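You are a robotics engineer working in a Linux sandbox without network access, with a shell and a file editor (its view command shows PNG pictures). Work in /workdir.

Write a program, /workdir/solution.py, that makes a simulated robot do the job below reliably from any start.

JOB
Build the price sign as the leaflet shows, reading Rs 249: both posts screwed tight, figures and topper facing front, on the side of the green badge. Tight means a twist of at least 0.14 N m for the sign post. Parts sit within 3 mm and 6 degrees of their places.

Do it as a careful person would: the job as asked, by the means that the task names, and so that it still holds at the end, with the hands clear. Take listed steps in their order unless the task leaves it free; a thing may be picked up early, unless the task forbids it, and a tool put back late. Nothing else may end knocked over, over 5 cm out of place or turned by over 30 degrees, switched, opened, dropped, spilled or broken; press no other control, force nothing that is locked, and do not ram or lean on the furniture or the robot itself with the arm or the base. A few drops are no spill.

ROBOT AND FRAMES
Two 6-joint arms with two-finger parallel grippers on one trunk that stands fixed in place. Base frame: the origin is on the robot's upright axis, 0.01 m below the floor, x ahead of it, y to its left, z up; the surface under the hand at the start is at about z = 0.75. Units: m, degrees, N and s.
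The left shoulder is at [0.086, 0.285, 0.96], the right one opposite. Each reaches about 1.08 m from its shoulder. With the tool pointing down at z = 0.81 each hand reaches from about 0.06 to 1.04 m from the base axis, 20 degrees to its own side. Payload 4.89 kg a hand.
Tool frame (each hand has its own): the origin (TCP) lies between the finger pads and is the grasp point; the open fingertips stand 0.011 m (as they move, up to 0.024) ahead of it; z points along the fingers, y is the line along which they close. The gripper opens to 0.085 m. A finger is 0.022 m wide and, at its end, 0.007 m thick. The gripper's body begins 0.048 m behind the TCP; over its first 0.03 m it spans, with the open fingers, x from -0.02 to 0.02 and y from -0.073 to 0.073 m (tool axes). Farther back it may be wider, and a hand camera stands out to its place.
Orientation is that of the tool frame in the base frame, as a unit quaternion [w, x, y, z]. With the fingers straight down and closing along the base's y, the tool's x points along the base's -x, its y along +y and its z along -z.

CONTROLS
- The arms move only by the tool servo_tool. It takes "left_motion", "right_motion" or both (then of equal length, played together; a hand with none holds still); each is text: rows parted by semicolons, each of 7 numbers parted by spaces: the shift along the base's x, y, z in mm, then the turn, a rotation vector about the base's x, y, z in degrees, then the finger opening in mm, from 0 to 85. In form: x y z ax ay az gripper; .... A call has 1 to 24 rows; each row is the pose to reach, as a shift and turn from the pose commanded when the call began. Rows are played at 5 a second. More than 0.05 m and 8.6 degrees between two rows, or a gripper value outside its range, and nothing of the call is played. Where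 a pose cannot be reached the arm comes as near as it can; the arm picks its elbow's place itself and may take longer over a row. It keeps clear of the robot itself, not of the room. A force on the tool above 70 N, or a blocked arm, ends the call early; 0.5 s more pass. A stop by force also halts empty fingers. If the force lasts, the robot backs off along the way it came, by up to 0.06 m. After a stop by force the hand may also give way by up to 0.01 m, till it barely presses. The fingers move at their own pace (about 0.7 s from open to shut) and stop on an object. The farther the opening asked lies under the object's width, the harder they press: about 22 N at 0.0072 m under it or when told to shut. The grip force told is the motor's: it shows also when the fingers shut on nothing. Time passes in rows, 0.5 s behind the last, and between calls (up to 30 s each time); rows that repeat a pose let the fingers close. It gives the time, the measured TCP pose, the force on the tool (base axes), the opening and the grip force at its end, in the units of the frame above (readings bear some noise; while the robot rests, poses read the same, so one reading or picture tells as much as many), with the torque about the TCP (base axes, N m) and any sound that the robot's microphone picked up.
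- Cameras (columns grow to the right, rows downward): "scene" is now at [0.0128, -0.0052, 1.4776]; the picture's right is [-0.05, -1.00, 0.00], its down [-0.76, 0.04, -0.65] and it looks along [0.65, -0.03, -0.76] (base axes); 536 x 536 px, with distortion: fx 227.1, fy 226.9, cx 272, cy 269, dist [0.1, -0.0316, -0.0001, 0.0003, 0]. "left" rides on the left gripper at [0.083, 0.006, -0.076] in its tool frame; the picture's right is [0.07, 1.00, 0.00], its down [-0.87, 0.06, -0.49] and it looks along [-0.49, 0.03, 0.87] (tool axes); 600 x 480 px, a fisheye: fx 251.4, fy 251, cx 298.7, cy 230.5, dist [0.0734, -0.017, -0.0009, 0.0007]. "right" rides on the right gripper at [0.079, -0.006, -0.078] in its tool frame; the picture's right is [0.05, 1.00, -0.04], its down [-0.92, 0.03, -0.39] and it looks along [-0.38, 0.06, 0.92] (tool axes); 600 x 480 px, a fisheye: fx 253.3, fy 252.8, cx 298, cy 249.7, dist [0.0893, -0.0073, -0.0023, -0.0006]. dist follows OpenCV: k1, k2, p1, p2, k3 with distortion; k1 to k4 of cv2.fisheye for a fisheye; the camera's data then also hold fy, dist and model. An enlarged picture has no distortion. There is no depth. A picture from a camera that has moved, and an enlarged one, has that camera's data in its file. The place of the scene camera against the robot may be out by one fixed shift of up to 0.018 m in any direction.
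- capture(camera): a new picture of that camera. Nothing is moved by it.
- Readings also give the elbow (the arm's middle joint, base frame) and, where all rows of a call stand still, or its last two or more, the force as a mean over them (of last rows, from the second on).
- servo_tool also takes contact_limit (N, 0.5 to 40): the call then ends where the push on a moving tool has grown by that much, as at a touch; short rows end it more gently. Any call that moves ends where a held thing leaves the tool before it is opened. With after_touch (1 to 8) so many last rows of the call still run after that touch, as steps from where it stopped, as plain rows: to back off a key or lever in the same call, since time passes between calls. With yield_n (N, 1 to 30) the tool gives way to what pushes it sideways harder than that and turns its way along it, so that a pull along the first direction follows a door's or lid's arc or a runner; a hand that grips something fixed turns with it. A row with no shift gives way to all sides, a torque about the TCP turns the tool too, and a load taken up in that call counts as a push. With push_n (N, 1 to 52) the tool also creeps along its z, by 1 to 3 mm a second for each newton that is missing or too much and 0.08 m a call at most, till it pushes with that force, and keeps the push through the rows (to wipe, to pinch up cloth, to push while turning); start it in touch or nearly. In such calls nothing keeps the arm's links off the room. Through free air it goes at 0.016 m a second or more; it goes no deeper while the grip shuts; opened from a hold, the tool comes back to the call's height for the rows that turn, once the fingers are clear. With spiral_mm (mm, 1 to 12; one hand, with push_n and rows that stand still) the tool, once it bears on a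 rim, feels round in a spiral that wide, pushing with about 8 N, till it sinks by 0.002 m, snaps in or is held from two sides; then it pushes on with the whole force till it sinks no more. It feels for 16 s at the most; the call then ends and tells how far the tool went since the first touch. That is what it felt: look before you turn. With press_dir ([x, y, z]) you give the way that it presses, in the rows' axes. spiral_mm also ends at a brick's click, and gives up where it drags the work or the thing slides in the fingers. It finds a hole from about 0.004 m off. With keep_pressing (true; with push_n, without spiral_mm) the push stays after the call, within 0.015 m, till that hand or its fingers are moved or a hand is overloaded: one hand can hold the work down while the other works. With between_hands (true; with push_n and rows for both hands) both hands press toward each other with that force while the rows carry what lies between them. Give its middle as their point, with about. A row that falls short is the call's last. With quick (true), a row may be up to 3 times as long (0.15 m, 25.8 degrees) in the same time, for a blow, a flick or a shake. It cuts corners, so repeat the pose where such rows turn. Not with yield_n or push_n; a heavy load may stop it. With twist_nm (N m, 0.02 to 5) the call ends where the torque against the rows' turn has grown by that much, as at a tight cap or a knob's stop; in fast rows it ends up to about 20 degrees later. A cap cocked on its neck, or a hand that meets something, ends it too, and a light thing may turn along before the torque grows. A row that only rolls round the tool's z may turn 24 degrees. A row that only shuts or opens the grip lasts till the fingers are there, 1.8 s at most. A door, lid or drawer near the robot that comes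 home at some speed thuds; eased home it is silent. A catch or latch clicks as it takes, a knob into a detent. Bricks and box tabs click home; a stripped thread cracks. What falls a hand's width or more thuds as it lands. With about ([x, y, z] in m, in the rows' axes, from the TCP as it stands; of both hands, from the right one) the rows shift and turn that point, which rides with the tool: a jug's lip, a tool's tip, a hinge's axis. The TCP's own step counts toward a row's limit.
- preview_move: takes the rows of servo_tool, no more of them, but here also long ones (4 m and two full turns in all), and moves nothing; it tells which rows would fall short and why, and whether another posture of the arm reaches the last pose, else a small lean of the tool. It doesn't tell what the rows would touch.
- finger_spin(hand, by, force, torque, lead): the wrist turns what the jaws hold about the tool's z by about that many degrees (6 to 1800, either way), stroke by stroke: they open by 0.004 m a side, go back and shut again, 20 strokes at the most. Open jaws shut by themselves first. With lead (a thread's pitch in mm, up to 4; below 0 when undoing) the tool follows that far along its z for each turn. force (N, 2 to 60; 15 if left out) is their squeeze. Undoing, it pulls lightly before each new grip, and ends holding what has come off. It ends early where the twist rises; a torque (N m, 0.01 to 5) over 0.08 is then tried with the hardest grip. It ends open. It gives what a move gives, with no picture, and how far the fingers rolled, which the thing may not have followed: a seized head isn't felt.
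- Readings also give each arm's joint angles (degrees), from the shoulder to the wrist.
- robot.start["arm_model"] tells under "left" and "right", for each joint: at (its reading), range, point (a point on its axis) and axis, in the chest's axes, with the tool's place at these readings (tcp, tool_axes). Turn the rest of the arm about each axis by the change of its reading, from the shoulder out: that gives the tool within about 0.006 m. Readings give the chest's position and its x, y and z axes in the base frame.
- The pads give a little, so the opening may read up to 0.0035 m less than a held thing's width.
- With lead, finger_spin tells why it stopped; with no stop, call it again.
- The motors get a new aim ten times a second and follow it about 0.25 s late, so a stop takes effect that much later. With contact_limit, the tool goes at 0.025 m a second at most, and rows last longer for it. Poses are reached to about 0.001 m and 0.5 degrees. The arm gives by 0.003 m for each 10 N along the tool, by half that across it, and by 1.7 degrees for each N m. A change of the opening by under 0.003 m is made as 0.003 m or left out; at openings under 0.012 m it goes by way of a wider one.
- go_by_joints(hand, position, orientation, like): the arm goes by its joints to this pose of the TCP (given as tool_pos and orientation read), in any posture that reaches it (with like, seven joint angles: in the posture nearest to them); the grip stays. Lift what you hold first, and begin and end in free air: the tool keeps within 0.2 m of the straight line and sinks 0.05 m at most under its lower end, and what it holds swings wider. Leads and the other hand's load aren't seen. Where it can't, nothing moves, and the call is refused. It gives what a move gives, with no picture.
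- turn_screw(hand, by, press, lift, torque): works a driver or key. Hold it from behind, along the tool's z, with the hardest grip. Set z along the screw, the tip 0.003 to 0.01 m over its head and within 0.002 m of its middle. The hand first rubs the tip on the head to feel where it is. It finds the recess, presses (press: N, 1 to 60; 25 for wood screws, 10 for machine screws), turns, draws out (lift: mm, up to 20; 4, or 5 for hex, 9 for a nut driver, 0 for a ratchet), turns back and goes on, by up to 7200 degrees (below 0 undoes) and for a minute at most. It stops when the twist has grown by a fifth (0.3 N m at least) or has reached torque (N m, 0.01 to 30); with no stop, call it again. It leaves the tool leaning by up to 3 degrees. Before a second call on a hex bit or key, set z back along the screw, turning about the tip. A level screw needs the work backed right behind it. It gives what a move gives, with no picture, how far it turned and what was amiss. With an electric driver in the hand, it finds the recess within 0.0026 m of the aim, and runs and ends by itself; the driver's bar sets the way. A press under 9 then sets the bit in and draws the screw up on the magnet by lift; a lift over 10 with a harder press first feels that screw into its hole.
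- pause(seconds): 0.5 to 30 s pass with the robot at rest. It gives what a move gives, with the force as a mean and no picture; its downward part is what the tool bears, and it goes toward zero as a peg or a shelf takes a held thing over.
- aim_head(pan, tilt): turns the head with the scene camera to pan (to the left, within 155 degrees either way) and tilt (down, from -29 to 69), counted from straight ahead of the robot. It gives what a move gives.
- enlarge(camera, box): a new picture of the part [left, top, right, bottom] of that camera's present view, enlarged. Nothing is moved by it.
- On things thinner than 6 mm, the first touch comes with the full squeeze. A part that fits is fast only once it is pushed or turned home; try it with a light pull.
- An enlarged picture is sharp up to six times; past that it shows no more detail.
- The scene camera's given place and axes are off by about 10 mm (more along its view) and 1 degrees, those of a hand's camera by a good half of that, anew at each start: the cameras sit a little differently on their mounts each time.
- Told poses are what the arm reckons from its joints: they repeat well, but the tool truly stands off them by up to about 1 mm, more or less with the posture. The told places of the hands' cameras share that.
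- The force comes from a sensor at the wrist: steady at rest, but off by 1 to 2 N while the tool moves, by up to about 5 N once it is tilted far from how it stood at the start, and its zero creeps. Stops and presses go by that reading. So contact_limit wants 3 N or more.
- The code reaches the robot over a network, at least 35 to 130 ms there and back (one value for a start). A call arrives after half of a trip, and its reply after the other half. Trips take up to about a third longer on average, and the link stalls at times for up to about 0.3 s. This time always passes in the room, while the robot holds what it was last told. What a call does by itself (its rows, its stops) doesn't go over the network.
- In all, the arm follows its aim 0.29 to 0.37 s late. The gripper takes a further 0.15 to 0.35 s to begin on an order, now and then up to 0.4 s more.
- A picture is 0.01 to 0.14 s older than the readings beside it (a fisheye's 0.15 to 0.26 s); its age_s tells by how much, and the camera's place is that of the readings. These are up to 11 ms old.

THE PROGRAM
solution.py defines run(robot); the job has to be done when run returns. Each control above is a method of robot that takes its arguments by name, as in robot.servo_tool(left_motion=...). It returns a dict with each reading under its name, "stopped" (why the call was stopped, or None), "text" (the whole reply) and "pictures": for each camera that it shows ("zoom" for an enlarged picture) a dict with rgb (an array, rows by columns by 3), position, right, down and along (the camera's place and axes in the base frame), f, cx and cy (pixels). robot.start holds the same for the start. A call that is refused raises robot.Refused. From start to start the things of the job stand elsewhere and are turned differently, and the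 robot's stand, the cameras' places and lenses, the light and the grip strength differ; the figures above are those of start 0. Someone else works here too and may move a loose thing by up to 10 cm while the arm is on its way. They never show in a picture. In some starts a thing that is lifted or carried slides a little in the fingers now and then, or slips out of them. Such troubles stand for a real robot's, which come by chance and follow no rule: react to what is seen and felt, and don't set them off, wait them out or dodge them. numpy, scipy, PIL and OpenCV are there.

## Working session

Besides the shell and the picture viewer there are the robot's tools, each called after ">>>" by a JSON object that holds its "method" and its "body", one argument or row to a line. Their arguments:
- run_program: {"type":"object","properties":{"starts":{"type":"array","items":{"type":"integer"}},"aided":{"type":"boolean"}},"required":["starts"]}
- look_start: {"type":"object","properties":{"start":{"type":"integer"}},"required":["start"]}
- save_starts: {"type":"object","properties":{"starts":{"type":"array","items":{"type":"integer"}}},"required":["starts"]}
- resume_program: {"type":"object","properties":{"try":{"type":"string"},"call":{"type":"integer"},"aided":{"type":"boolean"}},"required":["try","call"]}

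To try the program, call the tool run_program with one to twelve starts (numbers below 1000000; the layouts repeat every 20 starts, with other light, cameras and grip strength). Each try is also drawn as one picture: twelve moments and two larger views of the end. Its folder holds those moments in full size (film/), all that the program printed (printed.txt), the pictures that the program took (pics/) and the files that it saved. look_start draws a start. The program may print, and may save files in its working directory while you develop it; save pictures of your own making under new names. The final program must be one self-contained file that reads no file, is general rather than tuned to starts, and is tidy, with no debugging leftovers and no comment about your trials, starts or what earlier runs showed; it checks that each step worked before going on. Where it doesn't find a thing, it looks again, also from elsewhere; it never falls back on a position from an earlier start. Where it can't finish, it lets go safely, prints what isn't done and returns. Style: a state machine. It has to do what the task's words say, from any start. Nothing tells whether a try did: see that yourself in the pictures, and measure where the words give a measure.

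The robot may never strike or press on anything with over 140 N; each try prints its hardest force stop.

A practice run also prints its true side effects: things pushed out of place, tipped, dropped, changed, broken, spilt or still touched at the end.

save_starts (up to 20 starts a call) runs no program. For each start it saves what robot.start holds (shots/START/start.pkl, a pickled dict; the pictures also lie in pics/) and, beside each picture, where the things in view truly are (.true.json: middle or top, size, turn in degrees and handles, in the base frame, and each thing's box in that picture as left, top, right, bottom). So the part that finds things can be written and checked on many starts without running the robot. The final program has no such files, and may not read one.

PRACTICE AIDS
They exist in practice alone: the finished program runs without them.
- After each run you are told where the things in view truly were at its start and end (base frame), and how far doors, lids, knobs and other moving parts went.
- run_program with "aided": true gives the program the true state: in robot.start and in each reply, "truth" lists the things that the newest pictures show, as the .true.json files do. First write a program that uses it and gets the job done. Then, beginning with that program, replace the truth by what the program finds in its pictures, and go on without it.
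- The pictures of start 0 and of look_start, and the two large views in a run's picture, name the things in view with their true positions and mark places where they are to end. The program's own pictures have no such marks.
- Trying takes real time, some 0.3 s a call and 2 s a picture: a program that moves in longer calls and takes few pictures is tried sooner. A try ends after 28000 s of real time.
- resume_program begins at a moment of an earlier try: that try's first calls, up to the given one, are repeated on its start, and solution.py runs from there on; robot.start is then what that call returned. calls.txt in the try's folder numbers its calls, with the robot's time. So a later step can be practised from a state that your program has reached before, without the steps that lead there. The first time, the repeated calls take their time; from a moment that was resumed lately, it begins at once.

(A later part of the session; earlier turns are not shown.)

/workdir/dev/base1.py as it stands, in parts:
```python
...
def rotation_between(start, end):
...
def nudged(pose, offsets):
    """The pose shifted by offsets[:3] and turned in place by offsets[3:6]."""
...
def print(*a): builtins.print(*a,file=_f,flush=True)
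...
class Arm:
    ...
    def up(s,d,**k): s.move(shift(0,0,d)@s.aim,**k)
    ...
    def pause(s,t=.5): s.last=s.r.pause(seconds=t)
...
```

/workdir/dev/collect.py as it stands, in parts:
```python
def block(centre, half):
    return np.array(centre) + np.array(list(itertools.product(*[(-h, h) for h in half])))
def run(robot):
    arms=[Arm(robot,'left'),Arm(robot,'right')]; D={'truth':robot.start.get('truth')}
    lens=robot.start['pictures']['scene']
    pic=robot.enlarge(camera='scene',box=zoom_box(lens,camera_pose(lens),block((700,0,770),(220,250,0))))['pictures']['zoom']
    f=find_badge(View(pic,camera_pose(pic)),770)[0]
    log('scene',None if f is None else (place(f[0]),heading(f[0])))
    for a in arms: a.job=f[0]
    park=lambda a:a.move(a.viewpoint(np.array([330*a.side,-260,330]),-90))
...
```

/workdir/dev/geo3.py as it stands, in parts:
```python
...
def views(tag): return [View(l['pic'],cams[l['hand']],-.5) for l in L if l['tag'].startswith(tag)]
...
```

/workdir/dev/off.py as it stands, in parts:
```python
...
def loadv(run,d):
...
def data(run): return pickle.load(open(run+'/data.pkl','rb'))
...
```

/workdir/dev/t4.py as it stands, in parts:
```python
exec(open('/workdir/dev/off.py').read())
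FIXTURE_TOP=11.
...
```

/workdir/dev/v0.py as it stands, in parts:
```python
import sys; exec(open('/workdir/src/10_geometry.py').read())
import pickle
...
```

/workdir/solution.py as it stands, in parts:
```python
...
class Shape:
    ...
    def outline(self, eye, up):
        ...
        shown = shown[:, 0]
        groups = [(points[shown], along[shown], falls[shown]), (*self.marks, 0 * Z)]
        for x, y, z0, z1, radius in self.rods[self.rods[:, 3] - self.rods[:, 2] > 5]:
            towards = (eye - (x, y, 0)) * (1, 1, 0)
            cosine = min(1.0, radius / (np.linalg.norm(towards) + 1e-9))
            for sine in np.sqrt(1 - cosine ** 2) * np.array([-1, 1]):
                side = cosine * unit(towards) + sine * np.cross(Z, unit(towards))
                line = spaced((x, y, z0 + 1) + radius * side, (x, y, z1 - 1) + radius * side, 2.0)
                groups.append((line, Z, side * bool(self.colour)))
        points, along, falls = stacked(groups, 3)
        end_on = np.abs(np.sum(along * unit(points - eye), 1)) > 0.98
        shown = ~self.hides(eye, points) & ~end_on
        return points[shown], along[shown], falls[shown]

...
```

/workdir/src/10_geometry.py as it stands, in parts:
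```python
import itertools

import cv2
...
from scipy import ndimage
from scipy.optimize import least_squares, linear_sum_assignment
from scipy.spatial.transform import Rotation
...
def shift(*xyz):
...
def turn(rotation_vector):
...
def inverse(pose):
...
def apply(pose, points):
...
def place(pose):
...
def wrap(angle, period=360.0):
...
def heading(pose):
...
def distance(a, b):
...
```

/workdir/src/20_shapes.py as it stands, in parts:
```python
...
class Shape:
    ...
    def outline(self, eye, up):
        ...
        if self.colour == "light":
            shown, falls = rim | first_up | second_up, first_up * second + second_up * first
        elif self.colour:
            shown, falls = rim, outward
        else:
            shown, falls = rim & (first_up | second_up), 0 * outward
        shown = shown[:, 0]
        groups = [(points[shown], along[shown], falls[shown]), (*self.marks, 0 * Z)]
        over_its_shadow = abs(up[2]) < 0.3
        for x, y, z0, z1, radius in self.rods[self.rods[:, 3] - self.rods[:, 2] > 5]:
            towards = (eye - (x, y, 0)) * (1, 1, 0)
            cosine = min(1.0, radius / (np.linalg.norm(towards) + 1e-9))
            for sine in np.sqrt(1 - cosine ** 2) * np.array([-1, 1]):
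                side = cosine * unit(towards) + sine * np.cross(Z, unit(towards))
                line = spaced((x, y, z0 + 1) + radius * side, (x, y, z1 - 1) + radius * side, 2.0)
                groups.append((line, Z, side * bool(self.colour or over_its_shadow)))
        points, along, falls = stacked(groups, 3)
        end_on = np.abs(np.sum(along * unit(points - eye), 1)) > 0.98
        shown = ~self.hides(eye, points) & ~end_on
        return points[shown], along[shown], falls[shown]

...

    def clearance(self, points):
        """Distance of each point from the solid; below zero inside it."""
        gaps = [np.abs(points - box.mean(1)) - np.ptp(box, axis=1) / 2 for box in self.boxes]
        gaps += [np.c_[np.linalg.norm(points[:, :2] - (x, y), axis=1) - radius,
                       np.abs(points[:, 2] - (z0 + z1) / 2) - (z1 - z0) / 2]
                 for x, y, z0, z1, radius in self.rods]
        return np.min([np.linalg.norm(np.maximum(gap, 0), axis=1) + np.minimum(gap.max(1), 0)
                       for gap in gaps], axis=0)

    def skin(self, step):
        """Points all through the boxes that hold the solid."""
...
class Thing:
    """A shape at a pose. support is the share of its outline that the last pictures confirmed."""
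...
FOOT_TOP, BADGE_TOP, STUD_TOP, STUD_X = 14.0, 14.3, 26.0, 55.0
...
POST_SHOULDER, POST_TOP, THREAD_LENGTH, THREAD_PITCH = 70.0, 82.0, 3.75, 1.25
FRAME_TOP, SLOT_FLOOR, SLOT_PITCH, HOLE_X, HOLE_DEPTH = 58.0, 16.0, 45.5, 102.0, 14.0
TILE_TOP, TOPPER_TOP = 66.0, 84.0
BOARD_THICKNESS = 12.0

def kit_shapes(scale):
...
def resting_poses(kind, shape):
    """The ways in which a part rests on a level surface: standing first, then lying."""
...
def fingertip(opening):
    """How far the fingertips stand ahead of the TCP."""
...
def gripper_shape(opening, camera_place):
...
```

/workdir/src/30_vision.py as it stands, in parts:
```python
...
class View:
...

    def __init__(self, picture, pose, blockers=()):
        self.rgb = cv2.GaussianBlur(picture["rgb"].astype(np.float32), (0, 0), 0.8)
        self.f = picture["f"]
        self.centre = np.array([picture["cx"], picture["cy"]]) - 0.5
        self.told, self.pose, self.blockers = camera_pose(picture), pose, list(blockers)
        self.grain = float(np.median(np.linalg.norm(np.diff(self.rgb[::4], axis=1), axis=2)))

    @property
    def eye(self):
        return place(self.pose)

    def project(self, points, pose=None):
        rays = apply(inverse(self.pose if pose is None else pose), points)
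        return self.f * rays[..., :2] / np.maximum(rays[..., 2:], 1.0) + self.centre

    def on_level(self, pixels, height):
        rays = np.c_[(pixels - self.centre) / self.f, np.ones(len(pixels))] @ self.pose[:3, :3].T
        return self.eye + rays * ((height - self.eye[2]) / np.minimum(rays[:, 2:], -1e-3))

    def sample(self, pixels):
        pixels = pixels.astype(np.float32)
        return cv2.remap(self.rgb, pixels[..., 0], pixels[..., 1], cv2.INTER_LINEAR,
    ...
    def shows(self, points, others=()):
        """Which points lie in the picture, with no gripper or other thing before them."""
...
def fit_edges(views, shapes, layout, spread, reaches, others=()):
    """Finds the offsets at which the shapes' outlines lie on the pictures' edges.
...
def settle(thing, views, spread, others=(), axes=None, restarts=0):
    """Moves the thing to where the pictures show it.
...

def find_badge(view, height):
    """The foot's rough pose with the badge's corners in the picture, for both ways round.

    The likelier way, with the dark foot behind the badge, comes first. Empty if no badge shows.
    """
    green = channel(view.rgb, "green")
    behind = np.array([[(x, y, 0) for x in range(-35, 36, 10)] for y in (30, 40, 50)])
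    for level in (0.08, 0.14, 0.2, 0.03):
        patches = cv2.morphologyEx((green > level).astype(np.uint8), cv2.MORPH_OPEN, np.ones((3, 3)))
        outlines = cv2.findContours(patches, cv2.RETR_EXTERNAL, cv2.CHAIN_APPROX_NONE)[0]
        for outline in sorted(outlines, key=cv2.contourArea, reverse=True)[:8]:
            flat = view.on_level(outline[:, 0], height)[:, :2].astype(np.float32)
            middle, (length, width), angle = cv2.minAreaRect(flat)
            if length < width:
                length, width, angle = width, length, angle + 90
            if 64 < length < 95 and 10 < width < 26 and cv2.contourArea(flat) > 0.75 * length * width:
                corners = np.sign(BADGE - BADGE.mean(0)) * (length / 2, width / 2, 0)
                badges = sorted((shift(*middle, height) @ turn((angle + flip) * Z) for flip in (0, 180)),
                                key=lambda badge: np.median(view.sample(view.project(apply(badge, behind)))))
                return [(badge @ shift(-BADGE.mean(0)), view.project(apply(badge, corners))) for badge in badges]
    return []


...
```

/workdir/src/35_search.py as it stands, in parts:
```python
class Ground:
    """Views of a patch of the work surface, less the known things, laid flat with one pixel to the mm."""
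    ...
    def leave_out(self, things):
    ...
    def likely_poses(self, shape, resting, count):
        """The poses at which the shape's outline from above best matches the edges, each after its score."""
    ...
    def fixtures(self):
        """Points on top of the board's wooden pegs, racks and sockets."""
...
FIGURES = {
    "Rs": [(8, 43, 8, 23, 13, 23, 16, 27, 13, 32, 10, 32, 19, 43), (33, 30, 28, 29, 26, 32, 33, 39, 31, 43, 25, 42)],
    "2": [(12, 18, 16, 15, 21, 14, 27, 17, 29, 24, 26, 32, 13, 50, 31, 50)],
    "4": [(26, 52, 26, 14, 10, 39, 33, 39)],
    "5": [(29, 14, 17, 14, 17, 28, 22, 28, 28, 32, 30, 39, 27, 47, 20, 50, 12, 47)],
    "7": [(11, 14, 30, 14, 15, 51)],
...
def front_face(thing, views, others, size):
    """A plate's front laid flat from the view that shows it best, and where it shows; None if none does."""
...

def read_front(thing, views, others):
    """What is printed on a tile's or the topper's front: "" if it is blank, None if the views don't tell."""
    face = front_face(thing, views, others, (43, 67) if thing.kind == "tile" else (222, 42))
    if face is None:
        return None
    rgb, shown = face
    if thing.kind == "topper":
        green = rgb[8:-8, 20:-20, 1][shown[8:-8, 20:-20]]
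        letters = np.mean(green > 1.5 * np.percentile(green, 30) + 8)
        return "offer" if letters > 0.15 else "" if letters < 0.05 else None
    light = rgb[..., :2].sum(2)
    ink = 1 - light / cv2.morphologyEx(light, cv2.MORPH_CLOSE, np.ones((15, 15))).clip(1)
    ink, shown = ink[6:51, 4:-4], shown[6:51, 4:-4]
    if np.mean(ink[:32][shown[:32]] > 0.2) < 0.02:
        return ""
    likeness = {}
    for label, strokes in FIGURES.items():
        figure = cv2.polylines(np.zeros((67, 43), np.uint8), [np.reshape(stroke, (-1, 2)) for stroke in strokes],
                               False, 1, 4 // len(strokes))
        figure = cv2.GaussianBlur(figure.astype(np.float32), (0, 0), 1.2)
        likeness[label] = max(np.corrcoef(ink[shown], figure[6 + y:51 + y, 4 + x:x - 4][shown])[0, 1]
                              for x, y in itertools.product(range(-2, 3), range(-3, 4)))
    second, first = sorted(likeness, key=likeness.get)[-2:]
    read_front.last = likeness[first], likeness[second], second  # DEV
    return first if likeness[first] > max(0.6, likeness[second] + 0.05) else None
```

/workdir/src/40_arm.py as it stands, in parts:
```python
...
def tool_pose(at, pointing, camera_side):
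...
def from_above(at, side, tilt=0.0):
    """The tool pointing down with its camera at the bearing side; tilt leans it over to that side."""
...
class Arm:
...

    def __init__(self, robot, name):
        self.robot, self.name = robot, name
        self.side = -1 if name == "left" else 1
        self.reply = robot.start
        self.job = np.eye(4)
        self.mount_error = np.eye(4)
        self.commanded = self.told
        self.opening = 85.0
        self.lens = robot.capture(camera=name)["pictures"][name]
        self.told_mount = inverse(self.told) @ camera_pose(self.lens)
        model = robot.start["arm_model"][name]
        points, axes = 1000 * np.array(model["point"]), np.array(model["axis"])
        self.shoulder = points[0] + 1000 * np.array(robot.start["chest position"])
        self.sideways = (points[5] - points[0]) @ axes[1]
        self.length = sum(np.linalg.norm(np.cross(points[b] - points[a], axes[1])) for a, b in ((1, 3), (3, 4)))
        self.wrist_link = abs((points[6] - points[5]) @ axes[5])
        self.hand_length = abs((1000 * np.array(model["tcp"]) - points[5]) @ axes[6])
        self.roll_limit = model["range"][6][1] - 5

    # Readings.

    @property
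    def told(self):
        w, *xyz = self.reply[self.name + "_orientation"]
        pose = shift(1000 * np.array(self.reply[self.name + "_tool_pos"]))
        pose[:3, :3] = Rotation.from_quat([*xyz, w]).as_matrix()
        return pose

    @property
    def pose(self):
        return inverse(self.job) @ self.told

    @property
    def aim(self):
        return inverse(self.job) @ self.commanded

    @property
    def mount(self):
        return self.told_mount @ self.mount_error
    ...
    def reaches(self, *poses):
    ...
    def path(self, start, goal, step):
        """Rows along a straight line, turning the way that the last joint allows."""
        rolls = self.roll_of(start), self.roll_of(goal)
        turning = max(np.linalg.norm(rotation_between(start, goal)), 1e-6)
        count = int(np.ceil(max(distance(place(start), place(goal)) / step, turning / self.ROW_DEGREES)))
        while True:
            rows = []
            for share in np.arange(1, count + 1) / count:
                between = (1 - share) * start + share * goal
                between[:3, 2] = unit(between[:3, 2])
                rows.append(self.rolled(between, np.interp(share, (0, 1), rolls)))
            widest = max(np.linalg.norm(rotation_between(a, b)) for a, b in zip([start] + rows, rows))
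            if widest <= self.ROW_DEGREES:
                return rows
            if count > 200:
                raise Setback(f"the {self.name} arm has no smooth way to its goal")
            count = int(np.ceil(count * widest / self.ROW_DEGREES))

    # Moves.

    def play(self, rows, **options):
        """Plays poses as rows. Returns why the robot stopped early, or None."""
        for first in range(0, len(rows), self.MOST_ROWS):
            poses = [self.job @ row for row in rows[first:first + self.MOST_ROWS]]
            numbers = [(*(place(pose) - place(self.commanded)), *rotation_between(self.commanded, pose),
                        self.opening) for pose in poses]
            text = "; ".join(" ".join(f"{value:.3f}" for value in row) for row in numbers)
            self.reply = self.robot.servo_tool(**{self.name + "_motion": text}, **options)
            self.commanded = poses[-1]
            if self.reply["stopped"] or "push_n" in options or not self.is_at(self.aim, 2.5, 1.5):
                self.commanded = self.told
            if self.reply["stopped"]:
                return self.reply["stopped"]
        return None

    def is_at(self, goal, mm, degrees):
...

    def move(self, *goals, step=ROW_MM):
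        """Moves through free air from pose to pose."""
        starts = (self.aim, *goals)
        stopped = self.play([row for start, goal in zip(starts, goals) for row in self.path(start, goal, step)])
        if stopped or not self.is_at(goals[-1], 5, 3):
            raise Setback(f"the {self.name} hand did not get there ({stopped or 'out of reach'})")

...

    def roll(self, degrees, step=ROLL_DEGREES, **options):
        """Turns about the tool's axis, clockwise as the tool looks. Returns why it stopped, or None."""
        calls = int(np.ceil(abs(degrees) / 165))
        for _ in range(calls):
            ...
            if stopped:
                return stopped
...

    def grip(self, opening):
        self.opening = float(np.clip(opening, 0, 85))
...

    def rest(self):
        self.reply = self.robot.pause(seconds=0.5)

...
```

```bash
cd /workdir && python - <<'E'
s=open('src/20_shapes.py').read()
s=s.replace('''                groups.append((line, Z, side * bool(self.colour)))''','''                groups.append((line, Z, side * bool(self.colour or over_its_shadow)))''')
s=s.replace('''        for x, y, z0, z1, radius in self.rods[self.rods[:, 3] - self.rods[:, 2] > 5]:''','''        over_its_shadow = abs(up[2]) < 0.3
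        for x, y, z0, z1, radius in self.rods[self.rods[:, 3] - self.rods[:, 2] > 5]:''')
open('src/20_shapes.py','w').write(s)
E
grep -n "over_its_shadow" src/20_shapes.py; sed -n 1,200p runs/007_start0/solution.py | grep -n "def run" ; sed -n '/^def run/,$p' runs/007_start0/solution.py
```

```text
76:        over_its_shadow = abs(up[2]) < 0.3
83:                groups.append((line, Z, side * bool(self.colour or over_its_shadow)))
120:def run(robot):
def run(robot):
    L=Arm(robot,'left'); R=Arm(robot,'right')
    F=shift(658.79,62.32,763)@turn([0,0,-96.12])
    R.move(down([500,-400,1050],0))
    def roll(a,step=23,**k):
        n=int(np.ceil(abs(a)/step)); A=L.aim; return L.rows([A@turn([0,0,a*i/n]) for i in range(1,n+1)],**k)['stopped']
    for k,(xy,sx) in enumerate((((612.5,204.5),52.97),((605.7,312.2),-52.97))):
        L.w=40; L.move(down([*xy,900],0)); L.move(down([*xy,763+62],0),contact_limit=6); L.grip(0)
        L.up(120)
        s=apply(F,[sx,0,0]); L.move(down(s+[0,0,186],135)); L.fine(down(s+[0,0,62+25+4],135))
        L.up(-20,step=2,contact_limit=4); L.show('touch','post')
        for i in range(6):
            if i: L.up(-1.2)
            st=roll(160,twist_nm=.1) or roll(160,twist_nm=.1); L.show('stroke','post' if st else None)
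            if st: break
            L.grip(26); roll(-160); roll(-160); L.grip(0)
        L.grip(36); L.move(down(s+[0,0,55],30)); L.up(-25,step=2,contact_limit=4); L.show('palm')
        L.move(down(s+[0,0,45],30)); L.pause(); L.show('open'); L.grip(0); L.pause(); L.show('base','post')
        if k==0:
            for i in range(10):
                roll(3); L.pause(); L.show('tw','post' if i%3==0 else None)
        else:
            for tq in(.2,.25):
                roll(40,step=2,twist_nm=tq); L.show('tw','post'); L.pause(); L.show('p'); L.grip(36); L.pause(); L.show('open');  L.grip(0)
        L.grip(40); L.show('open','post'); L.up(100)
    L.move(down(s+[0,0,70],0)); L.grip(0)
    for i in range(4):
        L.move(shift(1,0,0)@L.aim); L.pause(); L.show('push','post')
    L.move(shift(-4,0,0)@L.aim); L.grip(40); L.up(100); L.show('end','post')
```

```bash
cd /workdir && python - <<'E'
s=open('src/35_search.py').read()
a=s.index('def read_front')
s=s[:a]+'''def read_front(thing, views, others):
    """How sure it is what a tile's or the topper's front says, and what: "" if blank, None if unclear."""
    face = front_face(thing, views, others, (43, 67) if thing.kind == "tile" else (222, 42))
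    if face is None:
        return 0.0, None
    rgb, shown = face
    if thing.kind == "topper":
        green = rgb[8:-8, 20:-20, 1][shown[8:-8, 20:-20]]
        letters = np.mean(green > 1.5 * np.percentile(green, 30) + 8)
        return (1.0, "offer") if letters > 0.15 else (0.5, "") if letters < 0.05 else (0.0, None)
    light = rgb[..., :2].sum(2)
    ink = 1 - light / cv2.morphologyEx(light, cv2.MORPH_CLOSE, np.ones((15, 15))).clip(1)
    ink, shown = ink[6:51, 4:-4], shown[6:51, 4:-4]
    if np.sum((ink > 0.2)[:32] & shown[:32]) < 0.02 * shown[:32].sum():
        return 0.5, ""
    likeness = {}
    for label, strokes in FIGURES.items():
        figure = cv2.polylines(np.zeros((67, 43), np.uint8), [np.reshape(stroke, (-1, 2)) for stroke in strokes],
                               False, 1, 4 // len(strokes))
        figure = cv2.GaussianBlur(figure.astype(np.float32), (0, 0), 1.2)
        likeness[label] = max(np.corrcoef(ink[shown], figure[6 + y:51 + y, 4 + x:x - 4][shown])[0, 1]
                              for x, y in itertools.product(range(-2, 3), range(-3, 4)))
    second, first = sorted(likeness, key=likeness.get)[-2:]
    return (likeness[first], first) if likeness[first] > max(0.65, likeness[second] + 0.05) else (0.0, None)


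'''
open('src/35_search.py','w').write(s)
s=open('src/20_shapes.py').read()
s=s.replace('BOARD_THICKNESS = 12.0','BOARD_THICKNESS, FIXTURE_TOP = 12.0, 11.0')
s=s.replace('''    def clearance(self, points):
        return self.shape.clearance(apply(inverse(self.pose), points))
''','''    def turned_over(self, axis):
        """A twin in the same place, half a turn round one of its own axes."""
        middle = self.shape.middle
        return Thing(self.kind, self.shape, self.pose @ shift(middle) @ turn(180 * axis) @ shift(-middle))

    def clearance(self, points):
        return self.shape.clearance(apply(inverse(self.pose), points))
''')
open('src/20_shapes.py','w').write(s)
s=open('src/10_geometry.py').read()
s=s.replace('import itertools\n','import enum\nimport itertools\nfrom collections import namedtuple\n').replace('least_squares, linear_sum_assignment','least_squares')
s=s.rstrip('\n')+'''


def block(centre, half):
    """The corners of a box."""
    return np.add(centre, list(itertools.product(*[(-size, size) for size in half])))


'''
open('src/10_geometry.py','w').write(s)
E
cat > src/37_scene.py <<'E'
class Scene:
    """What is known to be where."""

    PIECES = {"topper": 1, "tile": 8, "frame": 1, "post": 2}
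    ON_THE_LEVEL = (2.5, 2.5, 0.5, 0.3, 0.3, 5.0)
    PROPPED_UP = (3.0, 3.0, 4.0, 8.0, 8.0, 5.0)
    CONFIRMED = 0.55

    def __init__(self, scale):
        self.scale = scale
        self.shapes = kit_shapes(scale)
        self.foot = Thing("foot", self.shapes["foot"], np.eye(4))
        self.sign = [self.foot]
        self.loose = []
        self.fixtures = np.zeros((0, 3))

    def but(self, *left_out):
        return [thing for thing in self.sign + self.loose if thing not in left_out]

    def room_for(self, body, *ignored):
        """How far a thing stays from all that is known."""
        points = apply(body.pose, body.shape.skin(4.0))
        gaps = [100.0, *body.clearance(self.fixtures)]
        for thing in self.but(body, *ignored):
            corners = thing.corners
            near = np.all((points > corners.min(0) - 30) & (points < corners.max(0) + 30), axis=1)
            gaps.append(thing.clearance(points[near]).min(initial=100.0))
        return min(gaps)

    def update(self, views, centre, wanted=None):
        """Drops what has gone from the patch round the centre, and adds what is new there.

        The wanted kind is also looked for on the table, on the foot and fallen over.
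        """
        for thing in list(self.loose):
            if sum(view.shows(thing.corners).mean() > 0.7 for view in views) > 1:
                if settle(thing, views, self.ON_THE_LEVEL, self.but(thing), restarts=4).support < self.CONFIRMED:
                    self.loose.remove(thing)
        ground = Ground(views, centre, 190, self.but())
        for kind, shape in ((kind, self.shapes[kind]) for kind in self.PIECES):
            if kind == "post":
                elsewhere = np.abs(self.fixtures - centre)[:, :2].max(1) > 130
                self.fixtures = np.vstack([self.fixtures[elsewhere], ground.fixtures()])
            levels = (0, -BOARD_THICKNESS, FOOT_TOP) if kind == wanted else (0,)
            poses = resting_poses(kind, shape)[:None if kind in (wanted, "post") else 1]
            for level, resting in itertools.product(levels, poses):
                self.search(ground, kind, shift(self.scale * level * Z) @ resting)
        self.read(views)

    def search(self, ground, kind, resting):
        missing = self.PIECES[kind] - sum(thing.kind == kind for thing in self.but())
        if missing <= 0:
            return
        found = []
        for score, pose in ground.likely_poses(self.shapes[kind], resting, missing + 3):
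            thing = Thing(kind, self.shapes[kind], pose)
            if len(found) == missing or score < (0.29 if kind == "post" else 0.38) or self.is_taken(thing):
                continue
            twins = [thing, thing.turned_over(Z)] if kind == "frame" else [thing]
            thing = max((settle(twin, ground.views, self.ON_THE_LEVEL, self.but()) for twin in twins),
                        key=lambda twin: twin.support)
            if 0.25 < thing.support < 0.7:
                propped = not thing.stands and kind != "post"
                settle(thing, ground.views, self.PROPPED_UP if propped else self.ON_THE_LEVEL, self.but(), restarts=12)
            if thing.support > self.CONFIRMED and not self.is_taken(thing):
                self.loose.append(thing)
                found.append(thing)
        ground.leave_out(found)

    def is_taken(self, thing):
        """Whether something else is known to be in the thing's place."""
        points = apply(thing.pose, thing.shape.skin(3.0))
        points = points[thing.clearance(points) < 0.01]
        return (any(np.mean(other.clearance(points) < 0) > 0.05 for other in self.but(thing))
                or thing.kind == "post" and np.sum(thing.clearance(self.fixtures) < 0) > 25)

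    def read(self, views, things=None):
        """Notes what tiles and topper say, and on which side."""
        for thing in things or self.loose:
            if thing.label or thing.kind not in ("tile", "topper"):
                continue
            axes = (0 * Z, Z) if thing.stands or thing.kind == "topper" else (0 * Z, Z, Y, X)
            twins = [thing.turned_over(axis) for axis in axes]
            readings = [read_front(twin, views, self.but(thing)) for twin in twins]
            (_, label), twin = max(zip(readings, twins), key=lambda reading: reading[0][0])
            if label:
                thing.pose, thing.label = twin.pose, label
            elif label == "":
                thing.pose, thing.label = twin.turned_over(Z).pose, "offer" if thing.kind == "topper" else ""

    def move_sign(self, foot_pose):
        move = foot_pose @ inverse(self.foot.pose)
        for thing in self.sign:
            thing.pose = move @ thing.pose


E
cat > dev/t1.py <<'E'
exec(open('/workdir/dev/off.py').read())
for run in sys.argv[1:]:
    D=data(run); sc=Scene(D['right']['scale']); t0=time.time()
    for n,sg in(('right',1),('left',-1)):
        sc.update([loadv(run,d) for d in D[n+'survey']],np.array([225*sg,10,30]))
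    T=[(t['name'],apply(inverse(D['left']['job']),1000*np.array(t['centre'])),t.get('yaw',0)-heading(D['left']['job'])) for t in D['truth']]
    o=[]
    for th in sc.loose:
        e,nm,yaw=min((distance(th.middle,c),nm,yaw) for nm,c,yaw in T if th.kind in nm)
        o.append('%s%s %.2f%s%s'%(nm.replace('sign ','')[:4],'' if th.label is None else '='+th.label,th.support,' E%.0f'%e if e>2 else '',' FLIP' if th.kind!='post' and abs(wrap(heading(th.pose)-yaw))>3 else ''))
    print(run[-7:],'%.0fs'%(time.time()-t0),', '.join(o))
E
python dev/t1.py runs/012_start{19,7,13,18,8,4} > /tmp/a.txt & python dev/t1.py runs/012_start{0,1,2,3,9,12}; wait; cat /tmp/a.txt
```

```text
_start0 12s two = 0.77, four= 0.98, five=5 0.91, rupe=Rs 0.94, nine=9 0.78, seve= 0.80, offe=offer 0.80, fram 0.68, post 0.78, post 0.76
_start1 12s nine= 0.82, five=5 0.89, rupe=Rs 0.97, seve= 0.80, four=4 0.90, two = 0.94, offe=offer 0.78, fram 0.81, post 0.82, post 0.73
_start2 11s five=5 0.83, rupe=Rs 0.78, nine=9 0.78, seve= 0.87, four=4 0.99, two =2 0.92, offe=offer 0.74, fram 0.76, post 0.80, post 0.65
_start3 10s five=5 0.81, nine=9 0.92, seve= 0.84, four=4 0.96, rupe=Rs 0.84, two = 0.92, offe=offer 0.92, fram 0.75, post 0.85, post 0.75
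_start9 10s five=5 0.81, rupe=Rs 0.85, two =2 0.88, seve= 0.80, nine= 0.88, four= 0.96, offe=offer 0.82, fram 0.79, post 0.82, post 0.75
start12 10s nine= 0.81, five=5 0.90, seve= 0.84, two = 0.98, four=4 0.98, rupe=Rs 0.96, offe=offer 0.84, fram 0.79, post 0.88, post 0.84
start19 11s five=5 0.90, rupe=Rs 0.87, four=4 0.94, nine=9 0.95, seve= 0.83, two  0.97 FLIP, offe=offer 0.85, fram 0.81, post 0.75, post 0.70
_start7 16s two = 0.71, five=5 0.80, rupe= 0.86, four= 0.85, seve= 0.75, nine= 0.88, offe=offer 0.81, fram 0.69, post 0.69, post 0.59
start13 13s four=4 0.80, seve= 0.79, two =2 0.89, five=5 0.91, nine= 0.93, rupe= 0.97, offe=offer 0.85, fram 0.67, post 0.77, post 0.62
start18 12s five=5 0.91, two = 1.00, seve= 0.82, four= 0.91 E2, nine= 0.94, rupe= 0.93, offe=offer 0.90, fram 0.82, post 0.81, post 0.72
_start8 9s four= 0.80 E67 FLIP, two =5 0.91 E55 FLIP, four=4 0.96, two = 0.78, rupe=Rs 0.95, nine= 0.96, offe=offer 0.92, fram 0.85, post 0.83, post 0.86
_start4 11s five=5 0.89, rupe= 0.99, two = 0.83, four 0.98, nine=9 0.83, seve= 0.80, offe=offer 0.84, fram 0.81, post 0.84, post 0.71
```

```bash
cd /workdir && python - <<'E'
s=open('src/40_arm.py').read()
s=s.replace('''    def __init__(self, robot, name):
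        self.robot, self.name = robot, name
        self.side = -1 if name == "left" else 1
        self.reply = robot.start
''','''    def __init__(self, robot, name, readings):
        self.robot, self.name, self.readings = robot, name, readings
        self.side = -1 if name == "left" else 1
        self.outward = 90 - 90 * self.side
        self.load, self.in_hand = None, np.eye(4)
''')
s=s.replace('self.reply = self.robot.servo_tool(**{self.name + "_motion": text}, **options)','self.note(self.robot.servo_tool(**{self.name + "_motion": text}, **options))')
s=s.replace('self.reply = self.robot.pause(seconds=0.5)','self.note(self.robot.pause(seconds=0.5))')
s=s.replace('self.reply[','self.readings[')
s=s.replace('''    # Readings.

''','''    # Readings.

    def note(self, reply):
        self.readings.update(reply)
        if self.load:
            self.load.pose = self.pose @ self.in_hand

    def hold(self, thing):
        """Notes that the thing, as it is now, rides with the hand."""
        self.load, self.in_hand = thing, inverse(self.pose) @ thing.pose

''')
s=s.replace('''    @property
    def gripper(self):
        return Thing("gripper", gripper_shape(self.width, place(self.mount)), self.pose)
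''','''    @property
    def gripper(self):
        return self.gripper_at(self.pose, self.width)

    def gripper_at(self, pose, opening):
        return Thing("gripper", gripper_shape(opening, place(self.mount)), pose)
''')
a=s.index('    def roll(self'); b=s.index('    def grip(self')
s=s[:a]+'''    def roll(self, degrees, step=ROLL_DEGREES, lead=0.0, **options):
        """Turns clockwise about the tool's axis, advancing by lead a turn. Returns why it stopped, or None."""
        calls = int(np.ceil(abs(degrees) / 165))
        for _ in range(calls):
            count = int(np.ceil(abs(degrees) / calls / step))
            angles = degrees / calls * np.arange(1, count + 1) / count
            stopped = self.play([self.aim @ turn(angle * Z) @ shift(lead * angle / 360 * Z) for angle in angles],
                                **options)
            if stopped:
                return stopped
        return None

'''+s[b:]
s=s.replace('''    def move(self, *goals, step=ROW_MM):
        """Moves through free air from pose to pose."""''','''    def move(self, *goals, step=ROW_MM, roughly=False):
        """Moves through free air from pose to pose."""''').replace('''        if stopped or not self.is_at(goals[-1], 5, 3):''','''        if stopped or not (roughly or self.is_at(goals[-1], 5, 3)):''')
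s=s.replace('''        turning = max(np.linalg.norm(rotation_between(start, goal)), 1e-6)
        count = int(np.ceil(max(distance(place(start), place(goal)) / step, turning / self.ROW_DEGREES)))
        while True:''','''        turning = np.linalg.norm(rotation_between(start, goal))
        count = int(np.ceil(max(distance(place(start), place(goal)) / step, turning / self.ROW_DEGREES) - 1e-3))
        while count:''').replace('''            count = int(np.ceil(count * widest / self.ROW_DEGREES))
''','''            count = int(np.ceil(count * widest / self.ROW_DEGREES))
        return []
''')
open('src/40_arm.py','w').write(s)
E
cat > src/45_plan.py <<'E'
# ----------------------------------------------------------------------------
# The leaflet's steps, and the ways to take hold of the parts.
# ----------------------------------------------------------------------------

# A part's place over the foot's middle, the kinds that carry it, and how far it goes in.
Step = namedtuple("Step", "name kind label x z carriers depth")
FRAME_SEAT = FOOT_TOP + POST_SHOULDER
STEPS = [
    *(Step(f"{side} post", "post", None, x, FOOT_TOP, ("foot",), STUD_TOP - FOOT_TOP)
      for side, x in (("right", STUD_X), ("left", -STUD_X))),
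    Step("frame", "frame", None, 0, FRAME_SEAT, ("foot", "post"), POST_TOP - POST_SHOULDER),
    *(Step(f"tile {label}", "tile", label, (slot - 1.5) * SLOT_PITCH, FRAME_SEAT + SLOT_FLOOR, ("frame",),
           FRAME_TOP - SLOT_FLOOR) for slot, label in enumerate(("Rs", "2", "4", "9"))),
    Step("topper", "topper", "offer", 0, FRAME_SEAT + FRAME_TOP - HOLE_DEPTH, ("frame",), HOLE_DEPTH),
]

# The tool's pose in the part's frame, the width held, the opening before, and how much worse than the best it is.
Grasp = namedtuple("Grasp", "pose width opening cost")


def top_grasps(part, scale):
    """Holds from the part's top, as it is put in."""
    width, depths, offsets, tilts = {
        "post": (16, (41, 30, 22), (0,), (0,)),
        "frame": (12.2, (32, 22, 13), (0, -SLOT_PITCH, SLOT_PITCH), (0, -15, 15)),
        "tile": (5, (20,), (0, -7, 7), (0,)),
        "topper": (8, (32, 20), (0, -25, 25), (0, -15, 15)),
    }[part.kind]
    sides = range(0, 360, 15 if part.kind == "post" else 180)
    for depth, offset, tilt, side, play in itertools.product(depths, offsets, tilts, sides, (16, 9)):
        tips = (scale * offset, 0, part.shape.high[2] - scale * depth)
        cost = (depths[0] - depth) / 10 + abs(offset) / 15 + abs(tilt) / 8 + (16 - play) / 5
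        yield Grasp(from_above(tips, side, tilt) @ shift(-fingertip(width) * Z), scale * width, width + play, cost)


def side_grasps(part):
    """Holds from above on a part that lies, which leave its top free for the other hand."""
    up, (half_length, half_thick, height) = part.pose[2, :3], part.shape.high
    if part.kind == "post":
        width = 2 * half_length
        holds = [(z * Z - 7 * up, -Z, abs(z - 10) / 4) for z in (10, 14, 6, 18, 2)]
    else:
        up = np.sign(up[1]) * Y
        ground = (1 - half_thick) * up
        if part.kind == "tile":
            width = 2 * half_length
            holds = [(ground + height / 2 * Z, side * Z, 1 + side) for side in (-1, 1)]
            holds += [(ground + z * Z, -Z, 1) for z in (10, 20, 40) if part.label]
        else:
            bottom = part.shape.boxes[0, 2, 0]
            width = height - bottom
            holds = [(ground + (x, 0, (bottom + height) / 2), np.sign(x) * X, abs(x) / 20) for x in (-46, 46)]
    for (tips, camera_side, cost), play in itertools.product(holds, (14, 8)):
        pose = tool_pose(tips, -up, camera_side) @ shift(-fingertip(width) * Z)
        yield Grasp(pose, width, width + play, cost + (14 - play) / 5)


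def best_grasp(arm, scene, part, grasps):
    """The merit of the hold in reach that keeps best clear of other things, and that hold."""
    best = (-np.inf, None)
    for grasp in sorted(grasps, key=lambda grasp: grasp.cost):
        poses = [part.pose @ grasp.pose @ shift(-back * Z) for back in (0, 35, 70)]
        if 7 - grasp.cost > best[0] and arm.reaches(*poses):
            room = min(scene.room_for(arm.gripper_at(pose, grasp.opening), part) for pose in poses)
            merit = min(room, 5) + min(room, 20) / 10 - grasp.cost
            if room > 0.5 and merit > best[0]:
                best = (merit, grasp)
    return best


E
python - <<'E'
s=open('/workdir/src/30_vision.py').read()
a=s.index('def find_badge')
s=s[:a]+'''def settle_together(part, axes, spread, carriers, views, others):
    """Fits a part and what it goes on, as one body, to two hands' views; the second may be a little off.

    Returns the share of the carriers' outline that is confirmed.
    """
    middle = shift(part.middle)

    def layout(offsets):
        slide = axes @ nudged(np.eye(4), offsets[:6]) @ inverse(axes)
        move = middle @ nudged(np.eye(4), offsets[6:12]) @ inverse(middle)
        return ([slide @ part.pose] + [move @ carrier.pose for carrier in carriers],
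                [views[0].pose, shift(offsets[12:]) @ views[1].pose])

    things = [part, *carriers]
    offsets, supports = fit_edges(views, [thing.shape for thing in things], layout,
                                  (*spread, 1.5, 1.5, 0.5, 0.2, 0.1, 0.7, 0.7, 0.7, 0.7),
                                  (2.5, 2, 1.5, 1, 0.7, 0.5), others)
    for thing, pose, support in zip(things, layout(offsets)[0], supports):
        thing.pose, thing.support = pose, support
    views[1].pose = shift(offsets[12:]) @ views[1].pose
    return np.mean(supports[1:] or [1.0])


'''+s[a:]
open('/workdir/src/30_vision.py','w').write(s)
E
```

```text
(no output)
```

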